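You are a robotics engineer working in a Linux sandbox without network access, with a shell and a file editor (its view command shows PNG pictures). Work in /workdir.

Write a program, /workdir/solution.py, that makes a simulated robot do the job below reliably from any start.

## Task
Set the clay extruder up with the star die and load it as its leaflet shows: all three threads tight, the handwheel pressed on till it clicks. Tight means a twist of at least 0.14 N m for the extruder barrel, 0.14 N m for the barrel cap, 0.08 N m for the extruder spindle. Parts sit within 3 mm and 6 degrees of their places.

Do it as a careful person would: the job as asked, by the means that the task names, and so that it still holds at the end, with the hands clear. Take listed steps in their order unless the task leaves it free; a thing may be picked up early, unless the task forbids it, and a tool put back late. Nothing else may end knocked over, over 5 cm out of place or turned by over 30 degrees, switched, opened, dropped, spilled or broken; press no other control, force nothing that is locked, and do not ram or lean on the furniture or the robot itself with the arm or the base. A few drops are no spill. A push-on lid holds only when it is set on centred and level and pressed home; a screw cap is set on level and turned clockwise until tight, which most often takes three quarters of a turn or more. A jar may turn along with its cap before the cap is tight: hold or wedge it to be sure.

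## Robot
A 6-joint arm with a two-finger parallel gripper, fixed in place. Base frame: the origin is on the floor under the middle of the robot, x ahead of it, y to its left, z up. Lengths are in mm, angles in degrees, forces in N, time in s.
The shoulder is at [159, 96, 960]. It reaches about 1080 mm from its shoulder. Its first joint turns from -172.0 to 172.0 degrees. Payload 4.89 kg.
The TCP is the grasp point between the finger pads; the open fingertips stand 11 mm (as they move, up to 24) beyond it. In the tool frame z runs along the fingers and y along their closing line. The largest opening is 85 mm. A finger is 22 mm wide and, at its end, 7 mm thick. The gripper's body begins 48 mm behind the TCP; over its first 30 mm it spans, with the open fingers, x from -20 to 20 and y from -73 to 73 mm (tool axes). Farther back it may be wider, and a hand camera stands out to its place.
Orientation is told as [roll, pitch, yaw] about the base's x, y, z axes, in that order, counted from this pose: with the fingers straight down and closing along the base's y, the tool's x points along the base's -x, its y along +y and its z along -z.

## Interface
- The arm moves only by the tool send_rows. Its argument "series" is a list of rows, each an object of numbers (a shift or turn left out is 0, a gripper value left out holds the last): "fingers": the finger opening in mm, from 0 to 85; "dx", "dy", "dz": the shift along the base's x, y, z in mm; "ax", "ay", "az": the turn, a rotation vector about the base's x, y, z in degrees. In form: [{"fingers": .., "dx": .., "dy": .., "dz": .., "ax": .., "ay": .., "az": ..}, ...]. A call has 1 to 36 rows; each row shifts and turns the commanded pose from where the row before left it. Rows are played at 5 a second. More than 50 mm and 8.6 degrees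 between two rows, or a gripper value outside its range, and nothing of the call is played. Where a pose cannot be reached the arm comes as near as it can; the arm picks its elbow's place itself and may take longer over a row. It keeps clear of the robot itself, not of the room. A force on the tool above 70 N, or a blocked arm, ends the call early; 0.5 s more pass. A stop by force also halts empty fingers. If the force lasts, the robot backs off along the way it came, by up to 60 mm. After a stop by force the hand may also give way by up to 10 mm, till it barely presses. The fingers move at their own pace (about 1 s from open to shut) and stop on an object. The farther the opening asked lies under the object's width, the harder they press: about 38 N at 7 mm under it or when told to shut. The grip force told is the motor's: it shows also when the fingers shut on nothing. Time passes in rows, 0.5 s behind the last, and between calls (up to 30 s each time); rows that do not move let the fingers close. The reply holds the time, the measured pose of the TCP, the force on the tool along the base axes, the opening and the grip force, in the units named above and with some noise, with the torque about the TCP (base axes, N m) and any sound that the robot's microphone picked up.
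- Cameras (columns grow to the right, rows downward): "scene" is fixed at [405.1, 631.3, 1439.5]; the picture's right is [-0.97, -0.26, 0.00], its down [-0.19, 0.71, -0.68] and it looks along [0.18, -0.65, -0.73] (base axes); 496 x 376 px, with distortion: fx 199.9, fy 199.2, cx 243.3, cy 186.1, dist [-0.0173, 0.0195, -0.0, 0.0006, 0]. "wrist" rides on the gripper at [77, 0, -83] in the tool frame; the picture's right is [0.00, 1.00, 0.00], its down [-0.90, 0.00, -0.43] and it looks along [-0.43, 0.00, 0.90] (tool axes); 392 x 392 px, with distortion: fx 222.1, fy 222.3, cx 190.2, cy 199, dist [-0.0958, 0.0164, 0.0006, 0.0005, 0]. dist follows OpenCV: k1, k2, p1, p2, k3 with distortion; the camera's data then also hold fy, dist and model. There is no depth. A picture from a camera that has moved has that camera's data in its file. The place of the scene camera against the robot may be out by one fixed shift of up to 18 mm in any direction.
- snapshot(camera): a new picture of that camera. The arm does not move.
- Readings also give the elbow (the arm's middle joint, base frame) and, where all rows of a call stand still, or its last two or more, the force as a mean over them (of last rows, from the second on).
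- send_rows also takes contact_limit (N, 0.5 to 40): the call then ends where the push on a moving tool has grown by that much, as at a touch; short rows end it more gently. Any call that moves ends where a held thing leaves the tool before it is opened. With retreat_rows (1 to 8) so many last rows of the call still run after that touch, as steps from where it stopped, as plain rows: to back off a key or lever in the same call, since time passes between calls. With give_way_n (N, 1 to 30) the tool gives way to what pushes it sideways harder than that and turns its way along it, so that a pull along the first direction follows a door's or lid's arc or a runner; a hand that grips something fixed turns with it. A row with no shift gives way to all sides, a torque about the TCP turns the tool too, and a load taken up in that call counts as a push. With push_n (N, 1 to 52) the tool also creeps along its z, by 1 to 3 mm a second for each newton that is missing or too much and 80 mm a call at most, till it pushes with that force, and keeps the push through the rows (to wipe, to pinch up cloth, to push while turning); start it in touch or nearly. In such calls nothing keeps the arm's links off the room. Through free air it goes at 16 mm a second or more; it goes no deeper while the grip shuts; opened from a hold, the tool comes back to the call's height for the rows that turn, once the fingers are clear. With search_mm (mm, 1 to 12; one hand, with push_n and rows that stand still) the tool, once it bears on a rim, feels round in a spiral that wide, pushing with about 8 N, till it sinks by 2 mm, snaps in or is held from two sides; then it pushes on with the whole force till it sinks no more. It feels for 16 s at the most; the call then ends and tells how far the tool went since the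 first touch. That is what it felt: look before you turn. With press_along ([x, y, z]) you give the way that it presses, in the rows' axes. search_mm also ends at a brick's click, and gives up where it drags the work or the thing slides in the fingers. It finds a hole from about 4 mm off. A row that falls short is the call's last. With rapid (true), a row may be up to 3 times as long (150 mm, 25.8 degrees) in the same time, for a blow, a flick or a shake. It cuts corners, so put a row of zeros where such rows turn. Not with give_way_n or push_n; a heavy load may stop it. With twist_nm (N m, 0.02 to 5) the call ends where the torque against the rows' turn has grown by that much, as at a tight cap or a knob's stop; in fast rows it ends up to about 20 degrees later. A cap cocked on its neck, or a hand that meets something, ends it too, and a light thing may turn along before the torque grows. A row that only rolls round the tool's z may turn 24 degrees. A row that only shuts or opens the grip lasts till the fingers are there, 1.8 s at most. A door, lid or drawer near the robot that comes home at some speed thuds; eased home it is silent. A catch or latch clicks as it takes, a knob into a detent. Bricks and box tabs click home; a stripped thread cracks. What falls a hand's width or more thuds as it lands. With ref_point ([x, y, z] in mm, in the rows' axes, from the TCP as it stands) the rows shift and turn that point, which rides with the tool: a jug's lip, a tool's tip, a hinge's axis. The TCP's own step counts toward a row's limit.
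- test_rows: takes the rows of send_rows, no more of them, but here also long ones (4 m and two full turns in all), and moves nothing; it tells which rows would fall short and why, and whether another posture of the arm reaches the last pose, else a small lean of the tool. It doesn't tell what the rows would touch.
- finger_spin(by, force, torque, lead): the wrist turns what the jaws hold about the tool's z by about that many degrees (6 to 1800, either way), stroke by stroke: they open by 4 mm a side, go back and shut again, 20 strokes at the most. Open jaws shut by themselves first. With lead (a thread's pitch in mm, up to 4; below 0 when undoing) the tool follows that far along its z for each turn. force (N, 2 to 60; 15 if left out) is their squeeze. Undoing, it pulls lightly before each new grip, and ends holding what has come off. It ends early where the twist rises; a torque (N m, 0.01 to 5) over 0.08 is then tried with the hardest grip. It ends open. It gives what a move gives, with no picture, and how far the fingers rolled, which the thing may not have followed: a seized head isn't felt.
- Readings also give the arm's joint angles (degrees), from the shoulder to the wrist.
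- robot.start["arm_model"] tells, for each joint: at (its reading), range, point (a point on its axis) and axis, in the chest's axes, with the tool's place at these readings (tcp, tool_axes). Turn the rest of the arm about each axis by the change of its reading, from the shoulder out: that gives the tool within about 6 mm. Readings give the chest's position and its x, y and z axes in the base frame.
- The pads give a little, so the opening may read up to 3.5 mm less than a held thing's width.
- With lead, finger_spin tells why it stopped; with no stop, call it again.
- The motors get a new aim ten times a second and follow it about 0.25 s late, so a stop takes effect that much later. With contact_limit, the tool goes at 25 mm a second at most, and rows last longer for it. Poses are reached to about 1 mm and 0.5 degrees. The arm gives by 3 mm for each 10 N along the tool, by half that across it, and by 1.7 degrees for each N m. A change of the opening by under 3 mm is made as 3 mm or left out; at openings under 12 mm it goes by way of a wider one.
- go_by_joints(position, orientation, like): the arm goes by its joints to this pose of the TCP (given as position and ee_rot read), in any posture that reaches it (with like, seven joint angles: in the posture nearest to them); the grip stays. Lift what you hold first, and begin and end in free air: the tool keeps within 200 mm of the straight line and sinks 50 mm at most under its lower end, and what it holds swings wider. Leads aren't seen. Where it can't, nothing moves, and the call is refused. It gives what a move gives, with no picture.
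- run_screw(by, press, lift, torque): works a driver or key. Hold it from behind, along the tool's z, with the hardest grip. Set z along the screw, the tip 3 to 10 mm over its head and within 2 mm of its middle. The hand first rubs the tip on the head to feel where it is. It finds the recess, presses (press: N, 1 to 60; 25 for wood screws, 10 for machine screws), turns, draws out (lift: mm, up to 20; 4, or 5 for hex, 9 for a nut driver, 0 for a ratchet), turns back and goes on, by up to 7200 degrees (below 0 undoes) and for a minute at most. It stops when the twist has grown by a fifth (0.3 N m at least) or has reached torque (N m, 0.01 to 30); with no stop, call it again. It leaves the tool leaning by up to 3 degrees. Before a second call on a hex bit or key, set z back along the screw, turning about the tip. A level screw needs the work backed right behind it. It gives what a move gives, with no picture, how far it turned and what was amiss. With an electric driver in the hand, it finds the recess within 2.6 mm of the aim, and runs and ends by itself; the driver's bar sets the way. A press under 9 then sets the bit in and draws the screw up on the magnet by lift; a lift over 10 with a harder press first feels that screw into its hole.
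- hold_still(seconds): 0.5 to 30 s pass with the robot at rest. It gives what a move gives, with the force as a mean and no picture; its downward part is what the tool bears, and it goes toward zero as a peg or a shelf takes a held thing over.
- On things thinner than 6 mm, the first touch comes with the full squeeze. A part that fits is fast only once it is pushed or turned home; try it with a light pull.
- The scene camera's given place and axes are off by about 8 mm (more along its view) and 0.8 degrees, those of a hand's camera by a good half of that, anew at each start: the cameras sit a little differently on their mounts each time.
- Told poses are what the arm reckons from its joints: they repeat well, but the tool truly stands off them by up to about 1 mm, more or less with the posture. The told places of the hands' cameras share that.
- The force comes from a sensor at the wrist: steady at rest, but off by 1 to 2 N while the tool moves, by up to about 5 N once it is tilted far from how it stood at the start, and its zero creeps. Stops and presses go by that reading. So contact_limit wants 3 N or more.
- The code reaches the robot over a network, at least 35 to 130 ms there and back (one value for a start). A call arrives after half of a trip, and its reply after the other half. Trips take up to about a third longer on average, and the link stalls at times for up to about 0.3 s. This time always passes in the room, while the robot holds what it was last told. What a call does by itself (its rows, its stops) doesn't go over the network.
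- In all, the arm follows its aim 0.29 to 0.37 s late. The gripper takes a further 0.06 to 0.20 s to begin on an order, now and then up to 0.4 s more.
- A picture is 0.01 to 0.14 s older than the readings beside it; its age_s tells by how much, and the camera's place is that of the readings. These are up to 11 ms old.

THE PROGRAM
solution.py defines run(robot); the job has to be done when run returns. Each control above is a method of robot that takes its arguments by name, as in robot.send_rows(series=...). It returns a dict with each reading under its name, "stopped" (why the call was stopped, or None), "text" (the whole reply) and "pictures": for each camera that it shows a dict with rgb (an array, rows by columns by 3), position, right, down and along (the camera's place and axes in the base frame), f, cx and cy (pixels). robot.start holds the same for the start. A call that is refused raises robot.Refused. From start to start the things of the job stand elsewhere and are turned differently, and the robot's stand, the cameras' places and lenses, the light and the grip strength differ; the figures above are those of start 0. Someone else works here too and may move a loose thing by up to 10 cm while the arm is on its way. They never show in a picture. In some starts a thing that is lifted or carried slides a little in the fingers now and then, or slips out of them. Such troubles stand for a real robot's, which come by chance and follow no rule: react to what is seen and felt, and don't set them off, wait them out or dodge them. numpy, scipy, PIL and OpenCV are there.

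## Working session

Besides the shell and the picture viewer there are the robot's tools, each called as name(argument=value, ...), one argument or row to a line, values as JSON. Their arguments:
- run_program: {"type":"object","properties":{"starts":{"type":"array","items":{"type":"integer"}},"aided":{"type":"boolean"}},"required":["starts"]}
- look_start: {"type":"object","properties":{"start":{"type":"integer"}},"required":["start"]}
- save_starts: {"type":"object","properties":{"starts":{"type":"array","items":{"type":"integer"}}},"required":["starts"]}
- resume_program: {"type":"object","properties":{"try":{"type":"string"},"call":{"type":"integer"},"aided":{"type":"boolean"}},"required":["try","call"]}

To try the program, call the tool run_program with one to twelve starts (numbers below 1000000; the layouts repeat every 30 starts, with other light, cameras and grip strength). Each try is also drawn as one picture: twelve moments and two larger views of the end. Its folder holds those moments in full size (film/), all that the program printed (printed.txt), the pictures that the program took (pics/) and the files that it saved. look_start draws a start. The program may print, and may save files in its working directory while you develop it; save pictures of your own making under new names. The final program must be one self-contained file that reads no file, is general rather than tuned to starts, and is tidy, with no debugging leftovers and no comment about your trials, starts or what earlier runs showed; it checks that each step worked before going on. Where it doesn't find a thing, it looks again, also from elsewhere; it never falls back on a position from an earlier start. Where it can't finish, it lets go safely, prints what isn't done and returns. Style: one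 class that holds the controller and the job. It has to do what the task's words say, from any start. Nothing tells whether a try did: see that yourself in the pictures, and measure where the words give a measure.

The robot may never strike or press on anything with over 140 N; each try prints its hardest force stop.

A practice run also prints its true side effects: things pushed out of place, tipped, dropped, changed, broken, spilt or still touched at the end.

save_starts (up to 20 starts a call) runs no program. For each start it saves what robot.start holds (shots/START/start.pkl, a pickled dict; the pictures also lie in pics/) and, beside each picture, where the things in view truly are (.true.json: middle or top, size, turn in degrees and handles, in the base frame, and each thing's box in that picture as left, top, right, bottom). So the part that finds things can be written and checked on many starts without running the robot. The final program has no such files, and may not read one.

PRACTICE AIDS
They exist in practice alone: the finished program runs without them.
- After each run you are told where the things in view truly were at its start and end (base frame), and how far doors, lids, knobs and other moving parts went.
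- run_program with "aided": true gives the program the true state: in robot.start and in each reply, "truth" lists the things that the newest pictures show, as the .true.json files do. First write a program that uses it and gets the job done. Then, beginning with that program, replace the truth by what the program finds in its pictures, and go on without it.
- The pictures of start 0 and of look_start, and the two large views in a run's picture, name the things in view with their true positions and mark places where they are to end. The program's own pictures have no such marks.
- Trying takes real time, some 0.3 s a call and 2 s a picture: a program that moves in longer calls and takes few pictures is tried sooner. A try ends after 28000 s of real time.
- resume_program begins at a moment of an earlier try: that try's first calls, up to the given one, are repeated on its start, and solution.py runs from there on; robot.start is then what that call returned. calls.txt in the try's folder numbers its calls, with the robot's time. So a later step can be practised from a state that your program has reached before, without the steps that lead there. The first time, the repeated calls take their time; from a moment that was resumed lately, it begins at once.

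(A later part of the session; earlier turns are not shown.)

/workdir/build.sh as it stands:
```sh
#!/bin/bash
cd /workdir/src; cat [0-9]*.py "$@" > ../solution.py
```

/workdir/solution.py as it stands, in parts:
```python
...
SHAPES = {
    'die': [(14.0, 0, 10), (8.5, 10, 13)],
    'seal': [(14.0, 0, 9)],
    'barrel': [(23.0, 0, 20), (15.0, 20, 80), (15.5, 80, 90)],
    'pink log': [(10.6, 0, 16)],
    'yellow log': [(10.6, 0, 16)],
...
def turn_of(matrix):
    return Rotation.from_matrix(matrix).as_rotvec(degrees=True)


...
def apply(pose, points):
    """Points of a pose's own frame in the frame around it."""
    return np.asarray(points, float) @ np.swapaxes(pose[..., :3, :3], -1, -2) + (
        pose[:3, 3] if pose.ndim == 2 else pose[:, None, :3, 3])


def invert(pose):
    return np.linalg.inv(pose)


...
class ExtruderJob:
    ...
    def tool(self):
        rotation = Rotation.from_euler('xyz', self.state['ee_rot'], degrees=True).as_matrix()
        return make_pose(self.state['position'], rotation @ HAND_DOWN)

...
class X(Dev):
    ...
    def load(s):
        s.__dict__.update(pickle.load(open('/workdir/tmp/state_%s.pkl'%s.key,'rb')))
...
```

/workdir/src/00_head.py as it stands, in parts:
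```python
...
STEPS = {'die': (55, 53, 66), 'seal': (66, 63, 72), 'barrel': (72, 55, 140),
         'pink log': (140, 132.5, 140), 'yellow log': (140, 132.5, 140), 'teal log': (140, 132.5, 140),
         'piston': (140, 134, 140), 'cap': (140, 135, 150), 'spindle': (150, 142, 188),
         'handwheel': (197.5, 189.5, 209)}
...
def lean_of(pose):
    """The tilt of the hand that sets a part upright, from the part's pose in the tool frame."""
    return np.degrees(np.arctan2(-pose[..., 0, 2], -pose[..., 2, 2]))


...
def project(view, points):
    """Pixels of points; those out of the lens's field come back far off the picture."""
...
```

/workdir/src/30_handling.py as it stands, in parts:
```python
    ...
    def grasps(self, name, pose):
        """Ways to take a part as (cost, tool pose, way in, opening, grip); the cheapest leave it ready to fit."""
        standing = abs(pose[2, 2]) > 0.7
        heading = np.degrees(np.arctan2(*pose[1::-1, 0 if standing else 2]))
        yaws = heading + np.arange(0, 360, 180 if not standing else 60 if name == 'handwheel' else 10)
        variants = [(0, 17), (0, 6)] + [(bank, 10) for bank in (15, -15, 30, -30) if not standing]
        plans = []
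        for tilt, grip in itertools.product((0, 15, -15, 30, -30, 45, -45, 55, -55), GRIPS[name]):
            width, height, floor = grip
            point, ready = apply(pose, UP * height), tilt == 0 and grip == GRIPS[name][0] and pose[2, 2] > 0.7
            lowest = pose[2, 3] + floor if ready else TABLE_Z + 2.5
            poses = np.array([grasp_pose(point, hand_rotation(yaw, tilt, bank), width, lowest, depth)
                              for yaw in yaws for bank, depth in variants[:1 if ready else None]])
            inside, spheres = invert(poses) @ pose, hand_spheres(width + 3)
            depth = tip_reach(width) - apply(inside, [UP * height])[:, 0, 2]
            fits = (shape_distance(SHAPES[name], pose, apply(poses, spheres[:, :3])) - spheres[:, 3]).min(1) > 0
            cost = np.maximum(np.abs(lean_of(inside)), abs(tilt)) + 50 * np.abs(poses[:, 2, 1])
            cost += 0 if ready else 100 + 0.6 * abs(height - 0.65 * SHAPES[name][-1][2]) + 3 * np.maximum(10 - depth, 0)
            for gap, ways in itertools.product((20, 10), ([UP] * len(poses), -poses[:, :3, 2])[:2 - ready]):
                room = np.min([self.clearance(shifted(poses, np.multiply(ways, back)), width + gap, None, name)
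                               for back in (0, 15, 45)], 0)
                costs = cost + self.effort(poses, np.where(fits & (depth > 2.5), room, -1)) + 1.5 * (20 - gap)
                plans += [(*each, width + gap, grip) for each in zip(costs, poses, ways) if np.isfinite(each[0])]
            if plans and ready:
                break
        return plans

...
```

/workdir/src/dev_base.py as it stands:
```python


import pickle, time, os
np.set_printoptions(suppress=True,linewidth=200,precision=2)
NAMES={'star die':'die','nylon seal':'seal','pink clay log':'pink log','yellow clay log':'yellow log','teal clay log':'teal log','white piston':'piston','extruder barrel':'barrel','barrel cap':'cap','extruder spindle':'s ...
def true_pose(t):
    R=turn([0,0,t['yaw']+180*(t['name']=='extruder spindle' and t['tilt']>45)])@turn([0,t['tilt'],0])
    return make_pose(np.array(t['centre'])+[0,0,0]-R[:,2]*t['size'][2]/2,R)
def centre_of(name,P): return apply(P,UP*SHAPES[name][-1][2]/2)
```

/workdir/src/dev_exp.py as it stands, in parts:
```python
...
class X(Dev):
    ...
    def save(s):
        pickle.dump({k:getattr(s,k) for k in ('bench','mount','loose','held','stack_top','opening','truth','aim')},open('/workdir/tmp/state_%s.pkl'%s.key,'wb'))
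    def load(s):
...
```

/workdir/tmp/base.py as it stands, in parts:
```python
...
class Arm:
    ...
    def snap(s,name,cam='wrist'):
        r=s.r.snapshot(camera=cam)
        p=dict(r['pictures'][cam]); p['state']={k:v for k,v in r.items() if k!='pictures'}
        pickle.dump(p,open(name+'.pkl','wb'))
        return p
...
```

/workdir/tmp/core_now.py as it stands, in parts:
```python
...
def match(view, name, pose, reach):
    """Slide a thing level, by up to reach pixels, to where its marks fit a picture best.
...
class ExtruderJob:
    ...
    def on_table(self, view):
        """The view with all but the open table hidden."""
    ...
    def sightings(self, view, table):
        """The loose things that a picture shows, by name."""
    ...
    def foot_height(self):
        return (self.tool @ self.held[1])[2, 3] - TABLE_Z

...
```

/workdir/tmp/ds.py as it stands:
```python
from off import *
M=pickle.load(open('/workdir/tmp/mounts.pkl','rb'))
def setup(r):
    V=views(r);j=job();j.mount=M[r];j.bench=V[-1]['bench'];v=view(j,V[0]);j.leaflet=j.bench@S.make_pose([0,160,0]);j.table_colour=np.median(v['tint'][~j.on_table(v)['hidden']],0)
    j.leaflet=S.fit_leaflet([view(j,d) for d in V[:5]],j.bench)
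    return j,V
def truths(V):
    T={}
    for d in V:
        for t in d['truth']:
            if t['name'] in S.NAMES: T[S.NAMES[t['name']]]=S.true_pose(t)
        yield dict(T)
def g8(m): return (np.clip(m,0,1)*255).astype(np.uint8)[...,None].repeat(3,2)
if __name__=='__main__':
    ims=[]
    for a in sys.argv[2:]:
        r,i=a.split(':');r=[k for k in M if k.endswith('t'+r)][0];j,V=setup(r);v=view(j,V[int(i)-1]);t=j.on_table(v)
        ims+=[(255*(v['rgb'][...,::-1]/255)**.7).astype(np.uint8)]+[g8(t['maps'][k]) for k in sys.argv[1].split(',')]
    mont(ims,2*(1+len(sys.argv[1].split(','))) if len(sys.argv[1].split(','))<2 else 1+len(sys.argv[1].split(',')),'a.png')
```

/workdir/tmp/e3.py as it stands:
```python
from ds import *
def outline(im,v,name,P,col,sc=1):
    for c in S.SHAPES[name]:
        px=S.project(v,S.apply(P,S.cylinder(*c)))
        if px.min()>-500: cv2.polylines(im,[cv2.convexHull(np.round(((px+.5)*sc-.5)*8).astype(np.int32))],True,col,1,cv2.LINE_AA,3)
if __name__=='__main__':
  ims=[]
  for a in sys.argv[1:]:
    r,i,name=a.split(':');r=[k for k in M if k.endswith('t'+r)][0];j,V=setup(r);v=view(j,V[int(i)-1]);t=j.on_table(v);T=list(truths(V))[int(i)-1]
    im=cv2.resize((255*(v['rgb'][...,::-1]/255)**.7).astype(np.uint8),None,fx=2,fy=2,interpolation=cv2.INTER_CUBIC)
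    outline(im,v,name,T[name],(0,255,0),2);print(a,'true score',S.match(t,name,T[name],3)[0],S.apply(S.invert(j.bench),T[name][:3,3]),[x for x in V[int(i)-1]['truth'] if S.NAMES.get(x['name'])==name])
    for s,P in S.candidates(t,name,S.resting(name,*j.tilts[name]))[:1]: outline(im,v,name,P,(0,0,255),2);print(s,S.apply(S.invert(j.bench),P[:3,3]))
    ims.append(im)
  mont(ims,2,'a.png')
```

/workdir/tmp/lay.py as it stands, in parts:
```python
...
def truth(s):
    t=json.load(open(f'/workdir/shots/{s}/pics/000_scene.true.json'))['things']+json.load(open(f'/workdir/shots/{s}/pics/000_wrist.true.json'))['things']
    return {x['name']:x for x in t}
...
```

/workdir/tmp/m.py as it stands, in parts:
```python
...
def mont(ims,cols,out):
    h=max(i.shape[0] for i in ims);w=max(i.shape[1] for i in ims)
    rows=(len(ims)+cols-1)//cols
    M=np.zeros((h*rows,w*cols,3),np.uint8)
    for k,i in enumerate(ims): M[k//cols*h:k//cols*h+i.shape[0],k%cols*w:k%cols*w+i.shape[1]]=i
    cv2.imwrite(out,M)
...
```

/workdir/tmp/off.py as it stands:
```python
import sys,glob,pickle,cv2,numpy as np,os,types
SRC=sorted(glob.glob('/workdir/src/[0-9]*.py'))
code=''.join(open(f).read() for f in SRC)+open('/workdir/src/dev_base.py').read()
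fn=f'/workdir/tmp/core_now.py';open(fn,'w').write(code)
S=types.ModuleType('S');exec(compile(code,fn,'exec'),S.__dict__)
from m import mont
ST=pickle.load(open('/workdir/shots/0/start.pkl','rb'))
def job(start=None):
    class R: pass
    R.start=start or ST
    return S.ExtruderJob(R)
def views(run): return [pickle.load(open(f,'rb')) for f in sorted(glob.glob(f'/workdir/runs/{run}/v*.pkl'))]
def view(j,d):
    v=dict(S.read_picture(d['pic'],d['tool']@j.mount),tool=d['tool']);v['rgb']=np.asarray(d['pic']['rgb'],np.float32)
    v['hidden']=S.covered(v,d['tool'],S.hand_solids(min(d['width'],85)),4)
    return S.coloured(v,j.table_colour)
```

```bash
cd /workdir && cat > tmp/sub.py <<'E'
import os
os.chdir('/workdir')
def sub(p,a,b):
    s=open(p).read();assert s.count(a)==1,(p,s.count(a),a);open(p,'w').write(s.replace(a,b))
def between(p,a,b,new):
    s=open(p).read();i=s.index(a);k=s.index(b,i) if b else len(s);open(p,'w').write(s[:i]+new+s[k:])
H,V,Mo,L,Ha,J=['src/'+x for x in '00_head.py 01_vision.py 10_motion.py 20_looking.py 30_handling.py 40_job.py'.split()]
E
python - <<'E'
import sys;sys.path.insert(0,'/workdir/tmp')
from sub import *
sub(Ha,"np.where(fits & (depth > 2.5), room, -1)","np.where(fits & (standing | (depth > 2.5)), room, -1)")
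E
sed -n 1,103p src/dev_exp.py | head -60; cat runs/012_start30/calls.txt | tail -8; grep -rh "fingers rolled\|heard" runs/0[012]*/printed.txt | cut -c1-400 | head -8
```

```text
np.set_printoptions(suppress=True,linewidth=200)

GR={'die':(28,7,3),'seal':(28,6,2.5),'pink log':(21.2,13,9),'yellow log':(21.2,13,9),'teal log':(21.2,13,9),'piston':(22,11,7.5),'cap':(41,10,4),'handwheel':(48,15,10),'barrel':(30,75,58),'spindle':(26,46,41)}
import os
class X(Dev):
    def find_seat(s,v):
        G=grid(np.arange(-14,14.1,1),np.arange(-14,14.1,1),0)+apply(s.bench,[0,0,SEAT_TOP])
        f=v['red']-v['blue']
        a=sample(f,project(v,G[:,None]+ring(15,0,16))).mean(1)-sample(f,project(v,G[:,None]+ring(23,-3,16))).mean(1)
        return fit_shape(v,'seat',slide(make_pose(G[a.argmax()])),3,hand_mask(v,8))['pose'][:3,3]
    def calibrate(s):
        seat=apply(s.bench,[0,0,SEAT_TOP]); pan=solve_arm(make_pose(seat,HAND_DOWN)[None])[0][0,0]; obs=[]
        s.tag='calib'
        for roll,h,dx in ((-150,30,77),(-90,25,0),(-60,130,77),(30,30,77),(90,25,0),(120,130,77)):
            R=hand_rotation(pan-roll); P=make_pose(seat+UP*h-R[:,0]*dx,R)
            if s.clearance(P,85)[0]<5: print('skip',roll); continue
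            s.travel(P); v=s.look(); obs.append((s.tool,project(v,s.find_seat(v))))
        def res(x):
            m=s.mount@make_pose(x[:3],turn(x[3:6]))
            return np.r_[np.ravel([project(dict(s.lens,pose=T@m),x[6:9])-px for T,px in obs]),x[:3]*.03,x[3:6]*.3,x[8]-seat[2]]
        r=least_squares(res,np.r_[np.zeros(6),seat]);x=r.x
        s.mount=s.mount@make_pose(x[:3],turn(x[3:6])); print('calib',x[:6].round(2),(x[6:]-seat).round(2),r.fun[:-7].std().round(2))
        s.bench[:2,3]=x[6:8]
    def boot(s):
        s.note(s.robot.start)
        pic=s.robot.start['pictures']['scene']
        sc,s.bench=s.match_bench(read_picture(pic,camera_pose(pic)))
        s.tag='first'; s.look_at(apply(s.bench,[40,0,53]),330)
        t=s.truth['spindle block']; R=turn([0,0,t['yaw']]); s.bench=make_pose(np.array([*t['centre'][:2],740])-R@[150,10,0],R)
        s.sync(); s.calibrate(); s.sync()
    def sync(s,only=None):
        for k,t in s.truth.items():
            if k in NAMES and (only is None or NAMES[k]==only): s.loose[NAMES[k]]=true_pose(t)
    def tr(s,*names):
        for k,t in s.truth.items():
            if NAMES.get(k) in names: print('   truth',k,apply(invert(s.bench),t['centre']).round(1),'yaw',t['yaw'],'tilt',t['tilt'],t['foot_top_z'])
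    def save(s):
        pickle.dump({k:getattr(s,k) for k in ('bench','mount','loose','held','stack_top','opening','truth','aim')},open('/workdir/tmp/state_%s.pkl'%s.key,'wb'))
    def load(s):
        s.__dict__.update(pickle.load(open('/workdir/tmp/state_%s.pkl'%s.key,'rb')))
    def grasp_at(s,c,R,width,floor,smax=16):
        t=np.arccos(min(1,-R[2,2])); u=-np.sign(R[2,0])*min(6,np.degrees(t)/4)
        d=min(smax,(c[2]-floor-(11-abs(u))*np.sin(t))/np.cos(t))
        return make_pose(c-R@[u,0,tip_reach(width)-d],R)
    def pick(s,name,yaws=range(0,360,10),tilt=0,c=None,floor=None,squeeze=8,fine=True,smax=30):
        w,h,fl=GR[name]; P=s.loose[name]
        mk=lambda P,y: s.grasp_at(apply(P,[0,0,h if c is None else c]),hand_rotation(y,tilt),w,P[2,3]+fl if floor is None else floor,smax)
        G=np.array([mk(P,y) for y in yaws]); op=w+20
        up=np.array([shifted(g,-g[:3,2]*45) for g in G]); V=np.array([shifted(g,UP*45-g[:3,0]*77) for g in G]) if fine else up
        room=np.minimum.reduce([s.clearance(x,op,None,name) for x in (G,up,V)])
        k=np.argmax(np.minimum(room,7)*100-s.turn_cost(G)*.3-np.abs(solve_arm(G)[0][:,5])*.5); y=list(yaws)[k]; print('pick',name,y,room[k].round(1))
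        s.set_fingers(op); s.tag=name; s.travel(V[k]); v=s.look(); old=P; s.sync(name); P=s.loose[name]
        if np.linalg.norm(P-old)>4: print('moved'); return s.pick(name,yaws,tilt,c,floor,squeeze,fine,smax)
        if fine:
            if P[2,3]<745: P[2,3]=740
            f=fit_shape(v,name,slide(P),2,hand_mask(v,4)); print('  fit',f['numbers'].round(2))
            if np.abs(f['numbers']).max()<1.7: P=f['pose']
        g=mk(P,y); s.travel(shifted(g,-g[:3,2]*45)); s.move(shifted(g,-g[:3,2]*12)); s.move(g,3,contact_limit=6,rest=2)
        s.set_fingers(w-squeeze); s.show('grip')
        H=invert(s.tool)@P; H[1,3]-=apply(H,[0,0,h if c is None else c])[1]; s.held=(name,H); del s.loose[name]; print('  held',H[:3,3].round(2))
137 233.3 s send_rows
138 233.5 s snapshot
139 235.1 s send_rows
140 237.1 s send_rows
141 238.7 s send_rows
142 241.1 s send_rows
143 241.2 s snapshot
144 249.1 s send_rows
   spin tcp [ -0.5  -0.5 135.1] foot [ 0.5 -1.2 52.5] [-0.8, 0.4, 20.6] F [0.8, -0.8, -0.8] T [0.11, 0.11, -0.01] w 47.5 g 0.0 t 362.2 mean force: [0.88, -0.82, -0.93] fingers rolled: 720.0 strokes: 6
   spin tcp [ -0.2  -0.3 134.6] foot [ 0.2 -0.5 52. ] [-0.3, 0.2, -1.0] F [0.8, -0.5, -0.7] T [0.06, 0.11, -0.01] w 47.2 g 0.1 t 390.4 mean force: [0.91, -0.69, -0.78] fingers rolled: 191.0 strokes: 4 stopped: the twist at the wrist rose to the torque asked for
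   spin tcp [ -0.1  -0.5 158.5] foot [ -0.4  -1.1 131.9] [-0.5, 0.0, -147.4] F [1.7, -0.4, -1.5] T [0.03, 0.24, 0.0] w 60.8 g 0.0 t 638.2 mean force: [1.57, -0.33, -1.69] fingers rolled: 1000.0 strokes: 7
   spin tcp [ -0.   -0.1 160.7] foot [  0.    0.3 134.1] [0.3, 0.7, 12.2] F [1.3, 0.1, -0.8] T [-0.04, 0.19, 0.03] w 60.8 g 0.0 t 599.0 mean force: [1.09, -0.06, -0.79] fingers rolled: 300.0 strokes: 4
   spin tcp [  0.4  -1.1 160. ] foot [  0.4  -1.7 133.4] [-0.6, 0.3, -107.7] F [0.8, 0.0, -0.6] T [-0.03, 0.11, 0.02] w 60.8 g 0.0 t 620.5 mean force: [0.96, 0.39, -0.8] fingers rolled: 300.0 strokes: 3
   spin tcp [  0.1   0.  159.5] foot [  0.5  -0.1 132.9] [-0.2, 0.6, -47.2] F [0.7, 0.1, -1.0] T [-0.03, 0.1, 0.01] w 60.8 g 0.1 t 650.8 mean force: [0.35, 0.0, -1.11] fingers rolled: 300.0 strokes: 3
   spin tcp [  0.2  -0.2 159.5] foot [  0.1   0.4 132.9] [0.8, 0.5, 14.5] F [0.7, -0.7, -1.2] T [0.06, 0.1, 0.02] w 60.8 g 0.1 t 678.0 mean force: [0.87, -0.71, -1.03] fingers rolled: 101.0 strokes: 4 stopped: the twist at the wrist rose to the torque asked for
   spin tcp [ -1.2   1.  203.9] foot [ -1.2  -0.5 138.6] [-1.2, -0.7, -64.2] F [0.5, -1.0, -1.5] T [0.11, 0.08, 0.0] w 38.0 g 0.1 t 885.8 mean force: [0.4, -0.83, -1.56] fingers rolled: 900.0 strokes: 7
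```

```bash
cd /workdir && cat > src/dev_log.py <<'E'

import traceback
RESUME=None
class Tap:
    def __init__(s,robot,job,n=0): s.__dict__.update(robot=robot,job=job,n=n,Refused=robot.Refused,start=robot.start)
    def __getattr__(s,m):
        def f(**k):
            s.n+=1;j=s.job
            r=getattr(s.robot,m)(**k)
            if m!='snapshot' and 'position' in r:
                p=np.array(r['position']) if j.bench is None else apply(invert(j.bench),r['position'])
                o={a:b for a,b in k.items() if a!='series'}
                if 'series' in k: o['n']=len(k['series']); o.update({a:round(b,1) for a,b in k['series'][0].items() if a=='fingers'})
                extra=' '.join(l for l in r['text'].split('\n') if re.match('heard|stopped|fingers rolled|strokes|went|search|note',l))
                j.log(f"   #{s.n} t{r['time_s']:.0f} {m if m!='send_rows' else ''}{o} p{p.round(1)} F{r['force']} Tz{r['torque'][2]} w{r['width']} {extra}",0)
            if m=='snapshot': j.snap=r
            for t in r.get('truth') or []:
                if t['name'] in NAMES: j.truth[NAMES[t['name']]]=t
            return r
        return f
class Dev(ExtruderJob):
    def __init__(s,robot):
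        s.bench=None;s.truth={};s.tag='';s.nv=0;s.f=open('log.txt','w');s.t0=time.time()
        if RESUME:
            s.__dict__.update(pickle.load(open(RESUME,'rb')));s.robot=Tap(robot,s,s.n0);s.state=robot.start
        else: super().__init__(Tap(robot,s))
    def log(s,t,show=1):
        s.f.write(t+'\n');s.f.flush()
        if show>1: print(t)
    def keep(s):
        s.n0=s.robot.n;pickle.dump({k:v for k,v in s.__dict__.items() if k not in('robot','f','state','snap')},open(f'state_{s.n0}.pkl','wb'))
    def err(s,name,P):
        t=s.truth.get(name)
        if t is None or name not in [NAMES.get(x['name']) for x in s.snap.get('truth') or []]: return ''
        return f"err{(centre_of(name,P)-t['centre']).round(1)} ang{np.degrees(np.arccos(min(1,P[:3,2]@true_pose(t)[:3,2]))):.0f}"
    def look(s,camera='wrist'):
        v=super().look(camera);s.nv+=1
        pickle.dump(dict(pic=s.snap['pictures'][camera],camera=camera,tool=s.tool,width=s.state['width'],truth=s.snap.get('truth') or [],tag=s.tag,call=s.robot.n,
            **{k:getattr(s,k) for k in('bench','mount','held','leaflet','table_colour','stack_top','fitted','loose','tilts','hole')}),open(f'v{s.nv:03d}.pkl','wb'))
        s.log(f'  view {s.nv} #{s.robot.n} {s.tag}');return v
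    def notice(s,view):
        super().notice(view);bad=[]
        for t in s.snap.get('truth') or []:
            k=NAMES.get(t['name'])
            if k and k not in s.fitted and not(s.held and s.held[0]==k):
                if k not in s.loose: bad.append('no '+k)
                elif np.linalg.norm(centre_of(k,s.loose[k])-t['centre'])>6: bad.append(k+' '+s.err(k,s.loose[k]))
        if bad: s.log('  notice: '+'; '.join(bad))
    def calibrate(s,ov):
        s.tag='calib';m=s.mount;super().calibrate(ov);d=invert(m)@s.mount;s.tag='survey'
        e=''
        for t in s.snap.get('truth') or []:
            if t['name']=='spindle block': e=f"block {apply(invert(s.bench),t['centre']).round(1)}"
        s.log(f' calib {d[:3,3]} {turn_of(d[:3,:3])} {e}')
    def survey(s,ov):
        super().survey(ov);l=invert(s.bench)@s.leaflet;s.log(f' survey touch {s.touch_error:.2f} leaflet {l[1,3]:.0f} {turn_of(l[:3,:3])[2]:.0f} missing {SHAPES.keys()-s.loose.keys()}')
    def locate(s,name):
        s.tag='locate '+name;P=super().locate(name);s.log(f' located {name} at {apply(invert(s.bench),centre_of(name,P)).round()} {s.err(name,P)}');s.tag='pick '+name;return P
    def grip(s,name,pose,grip):
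        super().grip(name,pose,grip);s.log(f' grip {name} {grip} lean {lean_of(s.held[1]):.0f} in {s.held[1][:3,3]} w {s.width}')
    def peek(s,tag):
        s.tag=tag+' '+s.held[0];s.look();s.log(f' {s.tag} {s.err(s.held[0],s.tool@s.held[1])}')
    def lift(s,*a,**k):
        super().lift(*a,**k);s.peek('lifted')
    def hover(s,*a,**k):
        g=super().hover(*a,**k);s.peek('hover');return g
    def set_in(s,name):
        super().set_in(name);s.log(f' set in {name} foot {s.foot_height():.1f}')
    def feel(s,h):
        e=super().feel(h);s.log(f' feel {h} {e:.2f}');return e
    def wrench(s,*a):
        e=super().wrench(*a);s.log(f' wrench {e}');return e
    def attempt(s,step,*a):
        def tried(*a):
            s.keep();s.log(f'== {step.__name__} {a} #{s.robot.n} t{s.state["time_s"]:.0f} real {time.time()-s.t0:.0f}')
            try: step(*a)
            except (RuntimeError,s.robot.Refused) as e:
                s.log(f'!! #{s.robot.n} {a} {e}');raise
        return super().attempt(tried,*a)
    def run(s):
        if not RESUME: return super().run()
        for name in STEPS:
            if name not in s.fitted and not s.attempt(s.fit,name): break
        s.attempt(s.withdraw);print('fitted',s.fitted)
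def run(robot):
    j=Dev(robot)
    try: j.run()
    except Exception: j.log(traceback.format_exc(),2)
    print(f'real {time.time()-j.t0:.0f}s calls {j.robot.n}')
E
./build.sh dev_base.py dev_log.py && python -c "import ast;ast.parse(open('solution.py').read())"
```

```text
(no output)
```

run_program(
  starts=[30],
  aided=true,
)

```text
start 30: the program ran to its end; ended at 841 s after 337 calls; force stops 0; side effects: none; picture: runs/023_start30/film.png
truly, at the start (base frame, mm): star die middle [530.0, 135.0, 746.0], turned 60.0 degrees; nylon seal middle [760.0, 329.0, 744.0], turned 124.0 degrees; pink clay log middle [687.0, 229.0, 748.0], turned 117.0 degrees; yellow clay log middle [626.0, 260.0, 748.0], turned -90.0 degrees; teal clay log middle [731.0, 199.0, 748.0], turned -142.0 degrees; white piston middle [962.0, 121.0, 747.0], turned -86.0 degrees; extruder barrel middle [818.0, 141.0, 760.0], turned -94.0 degrees; barrel cap middle [558.0, 240.0, 750.0], turned 177.0 degrees; extruder spindle middle [619.0, 60.0, 753.0], turned 103.0 degrees; red handwheel middle [909.0, 75.0, 750.0], turned 156.0 degrees; green lid middle [405.0, 234.0, 746.0], turned -45.0 degrees; red lid middle [354.0, 286.0, 746.0], turned -45.0 degrees; hair die middle [663.0, 359.0, 746.0], turned -45.0 degrees; ribbon die middle [747.0, 274.0, 746.0], turned -45.0 degrees; clay tub strip middle [355.0, 390.0, 755.0], turned -45.0 degrees; purple lid middle [302.0, 337.0, 746.0], turned -45.0 degrees
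truly, at the end (base frame, mm): star die middle [698.0, 133.0, 799.0], turned -23.0 degrees; nylon seal middle [698.0, 132.0, 807.0], turned 70.0 degrees; pink clay log middle [687.0, 229.0, 748.0], turned 117.0 degrees; yellow clay log middle [626.0, 260.0, 748.0], turned -90.0 degrees; teal clay log middle [731.0, 199.0, 748.0], turned -142.0 degrees; white piston middle [962.0, 121.0, 747.0], turned -86.0 degrees; extruder barrel middle [818.0, 141.0, 760.0], turned -94.0 degrees; barrel cap middle [558.0, 240.0, 750.0], turned 177.0 degrees; extruder spindle middle [619.0, 60.0, 753.0], turned 103.0 degrees; red handwheel middle [909.0, 75.0, 750.0], turned 156.0 degrees; spindle block middle [811.0, 33.0, 758.0], turned -45.0 degrees; extruder leaflet middle [955.0, 344.0, 873.0], turned -46.0 degrees; ribbon die middle [747.0, 274.0, 746.0], turned -45.0 degrees; hair die middle [663.0, 359.0, 746.0], turned -45.0 degrees
Trouble: the seal does not sit right.
Trouble: the seal is nowhere to be seen.
Trouble: the seal is nowhere to be seen.
Trouble: the seal is nowhere to be seen.
Trouble: the seal is nowhere to be seen.
Trouble: the seal is nowhere to be seen.
Trouble: the seal is nowhere to be seen.
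Trouble: the seal is nowhere to be seen.
Not done: fitting the seal, the barrel, the pink log, the yellow log, the teal log, the piston, the cap, the spindle, the handwheel.
real 860s calls 337
```

```bash
cd /workdir; head -120 runs/023_start30/log.txt | cut -c1-190
```

```text
== prepare () #0 t0 real 0
  view 1 #1 
   #2 t4 {'n': 14} p[ 65.4  43.4 284.9] F[-1.4, 0.6, -0.6] Tz0.03 w85.2 
  view 2 #3 
   #4 t11 {'n': 28} p[-74.4 -21.   84.9] F[0.0, -0.4, 0.4] Tz0.0 w85.2 
  view 3 #5 calib
   #6 t14 {'n': 14} p[ 0.   0.3 89.6] F[-0.3, 0.2, -0.2] Tz0.0 w85.2 
  view 4 #7 calib
   #8 t17 {'n': 9} p[-20.3  74.1 184.5] F[0.1, -0.1, 0.2] Tz-0.01 w85.2 
  view 5 #9 calib
   #10 t22 {'n': 19} p[74.3 21.  84.5] F[-0.4, 0.9, 0.5] Tz0.01 w85.2 
  view 6 #11 calib
   #12 t26 {'n': 14} p[ 0.3  0.6 89.2] F[0.7, -0.7, -0.6] Tz0.01 w85.2 
  view 7 #13 calib
   #14 t29 {'n': 9} p[ 20.7 -73.5 184.5] F[0.6, 0.9, -0.3] Tz0.0 w85.2 
  view 8 #15 calib
 calib [-1.96 -1.82  4.41] [-0.06  0.02 -0.29] block [149.7  10.7  18. ]
   #16 t31 {'n': 8} p[ 0.3  0.3 99.2] F[0.4, -0.3, 0.3] Tz0.02 w85.2 
   #17 t33 {'n': 1, 'fingers': 12.0} p[ 0.3  0.2 99.2] F[0.1, -0.5, 0.4] Tz0.02 w11.5 
   #18 t35 {'n': 4} p[ 0.4  0.4 88.4] F[0.0, 0.0, -0.2] Tz0.01 w11.5 
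   #19 t36 {'n': 3} p[ 0.3  0.4 89.3] F[0.0, 0.0, -0.7] Tz0.01 w11.5 
   #20 t38 {'n': 3} p[-0.4 -0.3 88.6] F[-0.3, 0.8, -0.9] Tz0.0 w11.5 
   #21 t39 {'n': 3} p[-0.3 -0.4 89.5] F[-0.1, 0.5, -0.6] Tz0.02 w11.5 
   #22 t44 {'contact_limit': 4, 'n': 26} p[ 0.   0.3 80.4] F[-0.4, 0.4, 0.2] Tz0.01 w11.5 stopped in row 21: the force on the tool changed by as much as was asked; the commanded pose now lie
 feel 55.0 0.80
   #23 t46 {'n': 4} p[ -0.2   0.3 100.1] F[0.7, -0.8, -0.3] Tz0.0 w11.5 
   #24 t47 {'n': 1, 'fingers': 70.0} p[ -0.2   0.3 100. ] F[0.6, -0.7, -0.2] Tz-0.01 w70.5 
   #25 t53 {'n': 23} p[-69.  -65.7 199.4] F[-0.9, 0.5, -1.0] Tz0.02 w70.5 
  view 9 #26 survey
   #27 t56 {'n': 12} p[173.3 -50.3 199.5] F[0.0, 0.2, -0.6] Tz0.03 w70.5 
  view 10 #28 survey
   #29 t60 {'n': 14} p[104.9 161.5 199.2] F[-0.1, -0.2, 1.2] Tz0.04 w70.5 
  view 11 #30 survey
   #31 t64 {'n': 17} p[-81.9 173.3 199.7] F[0.4, -0.4, -0.5] Tz-0.01 w70.5 
  view 12 #32 survey
  notice: ribbon die err[  22.9 -423.7    0.5] ang0
  notice: ribbon die err[35.6 37.8  0.5] ang0
  notice: ribbon die err[35.6 37.8  0.5] ang0
 survey touch 0.80 leaflet 241 -2 missing set()
== fit ('die',) #32 t64 real 57
   #33 t76 {'n': 16} p[-83.9 -49.8  54.6] F[0.3, -0.1, -0.1] Tz0.01 w70.5 
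  view 13 #34 locate die
 located die at [-120. -117.    6.] err[ 0.5 -0.6  0.5] ang0
   #35 t81 {'n': 7} p[-119.8 -117.9   71.6] F[0.1, -0.3, 0.3] Tz0.01 w70.5 
   #36 t82 {'n': 1, 'fingers': 48.0} p[-119.8 -117.9   71.5] F[0.0, -0.1, 0.5] Tz0.01 w48.5 
  view 14 #37 pick die
   #38 t87 {'n': 5} p[-119.9 -117.9   48.7] F[-0.6, 0.3, -0.4] Tz0.01 w48.5 
   #39 t88 {'n': 3} p[-120.  -116.8   49.7] F[-0.8, 0.2, -0.6] Tz0.01 w48.5 
   #40 t90 {'n': 3} p[-119.8 -117.9   48.8] F[0.6, 0.5, 0.1] Tz-0.01 w48.5 
   #41 t91 {'n': 3} p[-119.  -117.9   49.9] F[0.5, 0.4, -0.5] Tz0.01 w48.5 
   #42 t94 {'contact_limit': 6, 'n': 12} p[-119.1 -117.1   26.9] F[0.4, 0.0, -0.2] Tz0.01 w48.5 
   #43 t96 {'n': 1, 'fingers': 18.0} p[-119.1 -117.1   26.9] F[0.4, 0.3, -0.6] Tz0.02 w27.5 
 grip die (28, 7, 3) lean -0 in [ 0.55  0.   26.9 ] w 27.5
   #44 t99 {'contact_limit': 15, 'n': 10} p[-119.2 -117.3   71.8] F[0.3, 0.1, -1.1] Tz0.0 w27.5 
  view 15 #45 lifted die
 lifted die err[0.3 0.1 0.4] ang0
   #46 t102 {'n': 12} p[  0.7   0.9 102.9] F[-0.5, 0.2, -0.8] Tz0.02 w27.5 
   #47 t104 {'n': 4} p[ 0.8  0.8 88.1] F[0.1, -0.2, -1.2] Tz0.02 w27.5 
   #48 t105 {'n': 3} p[ 0.2  0.8 88.4] F[0.3, 0.1, -0.5] Tz0.01 w27.5 
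  view 16 #49 hover die
 hover die err[ 0.2 -1.  -0. ] ang0
   #50 t109 {'contact_limit': 4, 'n': 14} p[ 0.   0.9 79.9] F[0.7, 0.1, 0.4] Tz0.01 w27.5 stopped in row 14: the force on the tool changed by as much as was asked; the commanded pose now lie
   #51 t112 {'push_n': 8, 'n': 10} p[ 0.5  0.8 79.5] F[-1.2, 0.5, 7.3] Tz0.01 w27.5 
 set in die foot 52.6
   #52 t114 {'n': 1, 'fingers': 41.5} p[ 0.5  0.8 79.5] F[0.5, 0.0, -1.3] Tz0.0 w41.5 
   #53 t116 {'n': 5} p[-0.4  0.6 96.7] F[0.3, 0.8, -1.0] Tz-0.01 w41.5 
   #54 t117 {'n': 3} p[-0.4  0.6 96.6] F[0.4, 0.7, -1.0] Tz-0.01 w41.5 
   #55 t118 {'n': 1, 'fingers': 12.0} p[-0.4  0.6 96.6] F[0.4, 0.8, -0.7] Tz-0.01 w11.5 
   #56 t120 {'n': 3} p[-0.4  0.6 96.6] F[0.7, 0.8, -0.8] Tz-0.01 w11.5 
   #57 t121 {'n': 3} p[ -0.4  -0.6 101. ] F[0.8, -0.2, -0.7] Tz-0.01 w11.5 
   #58 t122 {'n': 3} p[ -0.4  -0.6 100.9] F[0.9, -0.2, -0.9] Tz-0.01 w11.5 
   #59 t124 {'n': 3} p[  0.5   0.6 101. ] F[0.4, 0.0, -1.0] Tz-0.01 w11.5 
   #60 t129 {'contact_limit': 4, 'n': 26} p[ 0.4  0.8 90.2] F[0.5, 0.1, 1.3] Tz0.01 w11.5 stopped in row 22: the force on the tool changed by as much as was asked; the commanded pose now lie
 feel 66 -1.20
   #61 t131 {'n': 5} p[  0.3   0.6 110.5] F[0.5, 0.2, -0.3] Tz-0.01 w11.5 
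== fit ('seal',) #61 t131 real 119
   #62 t134 {'n': 12} p[-22.7 204.8  50.2] F[0.4, 0.3, -0.3] Tz-0.01 w11.5 
  view 17 #63 locate seal
 located seal at [-96. 183.   4.] err[ 0.5 -0.6  0.5] ang0
   #64 t139 {'n': 12} p[-95.8 182.3  71.4] F[0.1, 0.6, -0.4] Tz0.01 w11.5 
   #65 t141 {'n': 1, 'fingers': 48.0} p[-95.8 182.3  71.4] F[-0.1, -0.1, -0.4] Tz0.0 w48.5 
  view 18 #66 pick seal
   #67 t145 {'n': 5} p[-95.6 182.2  48.3] F[0.0, 0.1, 0.3] Tz0.01 w48.5 
   #68 t147 {'n': 3} p[-95.5 182.3  49.3] F[0.3, 0.2, -0.7] Tz-0.01 w48.5 
   #69 t148 {'n': 3} p[-95.9 183.3  48.2] F[0.4, 0.0, 0.0] Tz0.01 w48.5 
   #70 t149 {'n': 3} p[-95.7 182.5  49.4] F[-0.4, 0.1, -0.7] Tz0.01 w48.5 
   #71 t153 {'contact_limit': 6, 'n': 12} p[-95.6 182.4  26.6] F[0.1, -0.1, -0.2] Tz0.02 w48.5 
   #72 t155 {'n': 1, 'fingers': 18.0} p[-95.7 182.4  26.7] F[0.0, -0.4, 0.0] Tz0.02 w27.5 
 grip seal (28, 6, 2.5) lean -0 in [-0.27  0.   26.7 ] w 27.5
   #73 t158 {'contact_limit': 15, 'n': 10} p[-95.9 182.4  71.4] F[0.5, -0.6, -0.3] Tz0.0 w27.5 
  view 19 #74 lifted seal
 lifted seal err[ 0.5 -0.5  0.2] ang0
   #75 t161 {'n': 14} p[ -0.2  -0.4 113.8] F[0.0, 0.4, -0.6] Tz-0.01 w27.5 
   #76 t163 {'n': 4} p[-0.4 -0.6 98.8] F[-0.2, 0.0, -0.7] Tz0.02 w27.5 
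   #77 t164 {'n': 3} p[ 0.3 -0.3 99.6] F[-0.3, -0.8, -0.9] Tz0.0 w27.5 
  view 20 #78 hover seal
 hover seal err[ 0.3 -0.4  0.4] ang0
   #79 t168 {'contact_limit': 4, 'n': 15} p[ 0.6 -0.2 91.4] F[-0.2, 0.4, -0.7] Tz0.02 w27.5 stopped in row 13: the force on the tool changed by as much as was asked; the commanded pose now l
   #80 t170 {'push_n': 8, 'n': 10} p[ 0.2  0.4 89. ] F[-2.2, -0.5, 7.8] Tz0.01 w27.5 
 set in seal foot 62.3
   #81 t172 {'n': 1, 'fingers': 41.5} p[ 0.2  0.4 89.1] F[-0.1, -0.4, -0.3] Tz0.0 w41.5 
   #82 t174 {'n': 4} p[  0.5   0.2 102.9] F[-0.4, 0.6, -0.5] Tz-0.01 w41.5 
   #83 t175 {'n': 3} p[  0.5   0.2 102.9] F[-0.3, 0.7, -0.4] Tz-0.01 w41.5 
   #84 t177 {'n': 1, 'fingers': 12.0} p[  0.5   0.2 102.9] F[-0.5, 0.3, -0.7] Tz-0.01 w11.5 
   #85 t178 {'n': 3} p[ -0.1  -0.5 102.8] F[-0.2, 0.5, -0.6] Tz0.01 w11.5 
   #86 t180 {'n': 3} p[ -0.1  -0.5 106.9] F[0.1, 0.4, -0.1] Tz-0.01 w11.5 
   #87 t181 {'n': 3} p[ -0.5   0.6 106.8] F[-0.2, -0.3, -1.2] Tz-0.01 w11.5 
   #88 t182 {'n': 3} p[  0.8  -0.3 106.7] F[0.5, 0.2, -0.9] Tz0.01 w11.5 
   #89 t188 {'contact_limit': 4, 'n': 26} p[ 0.7 -0.1 96.1] F[1.0, 0.1, -0.4] Tz0.0 w11.5 stopped in row 22: the force on the tool changed by as much as was asked; the commanded pose now lie
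 feel 72 -1.30
   #90 t189 {'n': 5} p[  0.5  -0.3 117.4] F[0.3, 0.7, -0.6] Tz-0.01 w11.5 
!! #90 ('seal',) the seal does not sit right
   #91 t192 {'n': 7} p[  0.9  -0.2 162.3] F[-0.3, 0.1, -1.0] Tz0.0 w11.5 
== fit ('seal',) #91 t192 real 182
   #92 t195 {'n': 13} p[-37.9 200.8 200. ] F[0.1, -0.1, -1.3] Tz0.0 w11.5 
  view 21 #93 locate seal
  notice: no seal
   #94 t200 {'n': 14} p[-68.9 -64.9 200. ] F[1.2, 0.7, -0.9] Tz0.02 w11.5 
  view 22 #95 locate seal
  notice: no seal; barrel err[-50.6 173.    0.9] ang150; no ribbon die
```

```bash
cd /workdir && grep -n "notice" runs/023_start30/log.txt | cut -c1-170 | head -24; grep -rh "commanded pose now" runs/0[012]*/printed.txt runs/023_start30/log.txt| cut -c1-420 | sed 's/.*stopped/stopped/' | sort | uniq -c | sort -rn | head -4
cd tmp; cat > r1.py <<'E'
from off import *
from e3 import outline
def replay(run,i):
    d=pickle.load(open(glob.glob(f'/workdir/runs/{run}*/v{int(i):03d}.pkl')[0],'rb'));j=job()
    for k in ('bench','mount','held','leaflet','table_colour','stack_top','fitted','loose','tilts','hole'): setattr(j,k,d[k])
    v=view(j,d);return j,v,d
def big(v,sc=2): return cv2.resize((255*(v['rgb'][...,::-1]/255)**.7).astype(np.uint8),None,fx=sc,fy=sc,interpolation=cv2.INTER_CUBIC)
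if __name__=='__main__':
    import time
    ims=[];sc=float(sys.argv[1])
    for a in sys.argv[3:]:
        j,v,d=replay(*a.split(':'));t=j.on_table(v);im=big(v,sc);t0=time.time();F=j.sightings(v,t)
        im[cv2.resize(t['hidden'].astype(np.uint8),im.shape[1::-1])>0]//=2
        for k,P in F.items():
            outline(im,v,k,P,(0,0,255),sc);p=S.project(v,P[:3,3])*sc;cv2.putText(im,f'{k} {S.match(t,k,P,3)[0]:.2f}',(int(p[0])+10,int(p[1])-10),0,.45,(255,255,0),1)
        cv2.putText(im,a+' '+d['tag']+f' {time.time()-t0:.1f}s',(5,15),0,.5,(0,255,255),1);ims.append(im)
    mont(ims,int(sys.argv[2]),'a.png')
E
python r1.py 1.4 3 023:2 023:9 023:10 023:11 023:12 023:22
```

```text
36:  notice: ribbon die err[  22.9 -423.7    0.5] ang0
37:  notice: ribbon die err[35.6 37.8  0.5] ang0
38:  notice: ribbon die err[35.6 37.8  0.5] ang0
117:  notice: no seal
120:  notice: no seal; barrel err[-50.6 173.    0.9] ang150; no ribbon die
123:  notice: no seal; barrel err[16.7 78.8  0.9] ang168; ribbon die err[1.6 5.8 0.5] ang0
126:  notice: no seal; no ribbon die
129:  notice: no seal
132:  notice: no seal; hair die err[   4.5 -239.8    0.5] ang0; ribbon die err[-139.8   76.     0.5] ang0
135:  notice: no seal; hair die err[   4.5 -239.8    0.5] ang0; ribbon die err[ -2.4 -56.8   0.5] ang0
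138:  notice: no seal
141:  notice: no seal
144:  notice: no seal
147:  notice: no seal
150:  notice: no seal; no piston; ribbon die err[ 119.8 -191.4    0.5] ang0
153:  notice: no seal; no piston; ribbon die err[ 94.  -80.9   0.5] ang0
156:  notice: no seal
159:  notice: no seal; ribbon die err[ 199.3 -290.4    0.5] ang0
162:  notice: no seal; ribbon die err[ 53.2 -58.5   0.5] ang0
165:  notice: no seal; ribbon die err[ 61.6 -41.4   0.5] ang0
171:  notice: no seal
174:  notice: no seal; barrel err[-50.7 174.3   0.9] ang150; no ribbon die
177:  notice: no seal; barrel err[15.8 76.5  0.9] ang168
180:  notice: no seal
      5 stopped in row 13: the force on the tool changed by as much as was asked; the commanded pose now lies on the row's line, as far along as the tool got
      2 stopped in row 22: the force on the tool changed by as much as was asked; the commanded pose now lies on the row's line, as far along as the tool got
      2 stopped in row 21: the force on the tool changed by as much as was asked; the commanded pose now lies on the row's line, as far along as the tool got
      2 stopped in row 16: the force on the tool changed by as much as was asked; the commanded pose now lies on the row's line, as far along as the tool got
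```

View /workdir/tmp/a.png

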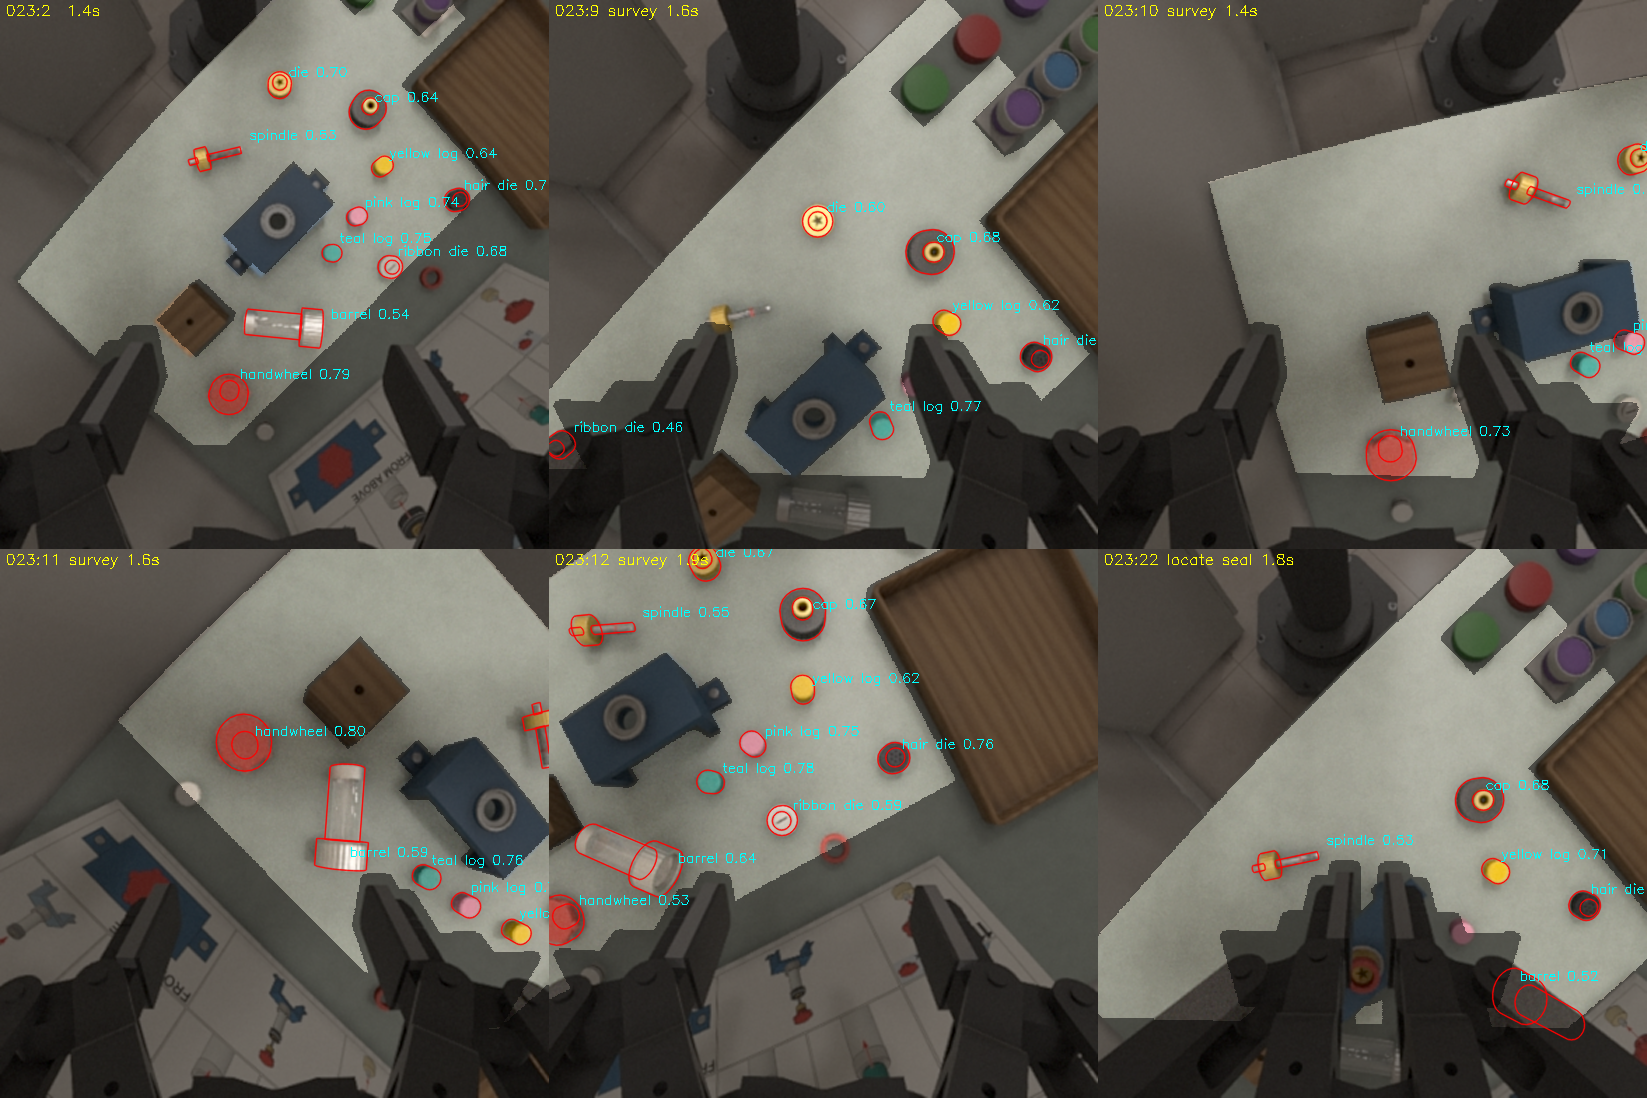

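```bash
cd /workdir/tmp; cat > h1.py <<'E'
from r1 import *
ims=[]
for a in sys.argv[1:]:
    j,v,d=replay(*a.split(':'));im=cv2.resize((255*(v['rgb'][...,::-1]/255)**.45).astype(np.uint8),None,fx=2,fy=2,interpolation=cv2.INTER_CUBIC)
    m=cv2.resize(v['hidden'].astype(np.uint8),None,fx=2,fy=2,interpolation=0);cv2.drawContours(im,cv2.findContours(m,cv2.RETR_LIST,1)[0],-1,(0,0,255),1)
    im=im[380:];cv2.putText(im,f"{a} w{d['width']}",(5,15),0,.5,(0,255,255),1);ims.append(im)
mont(ims,2,'a.png')
E
python h1.py 023:2 023:9 023:14 023:15 023:22 023:19
```

```text
(no output)
```

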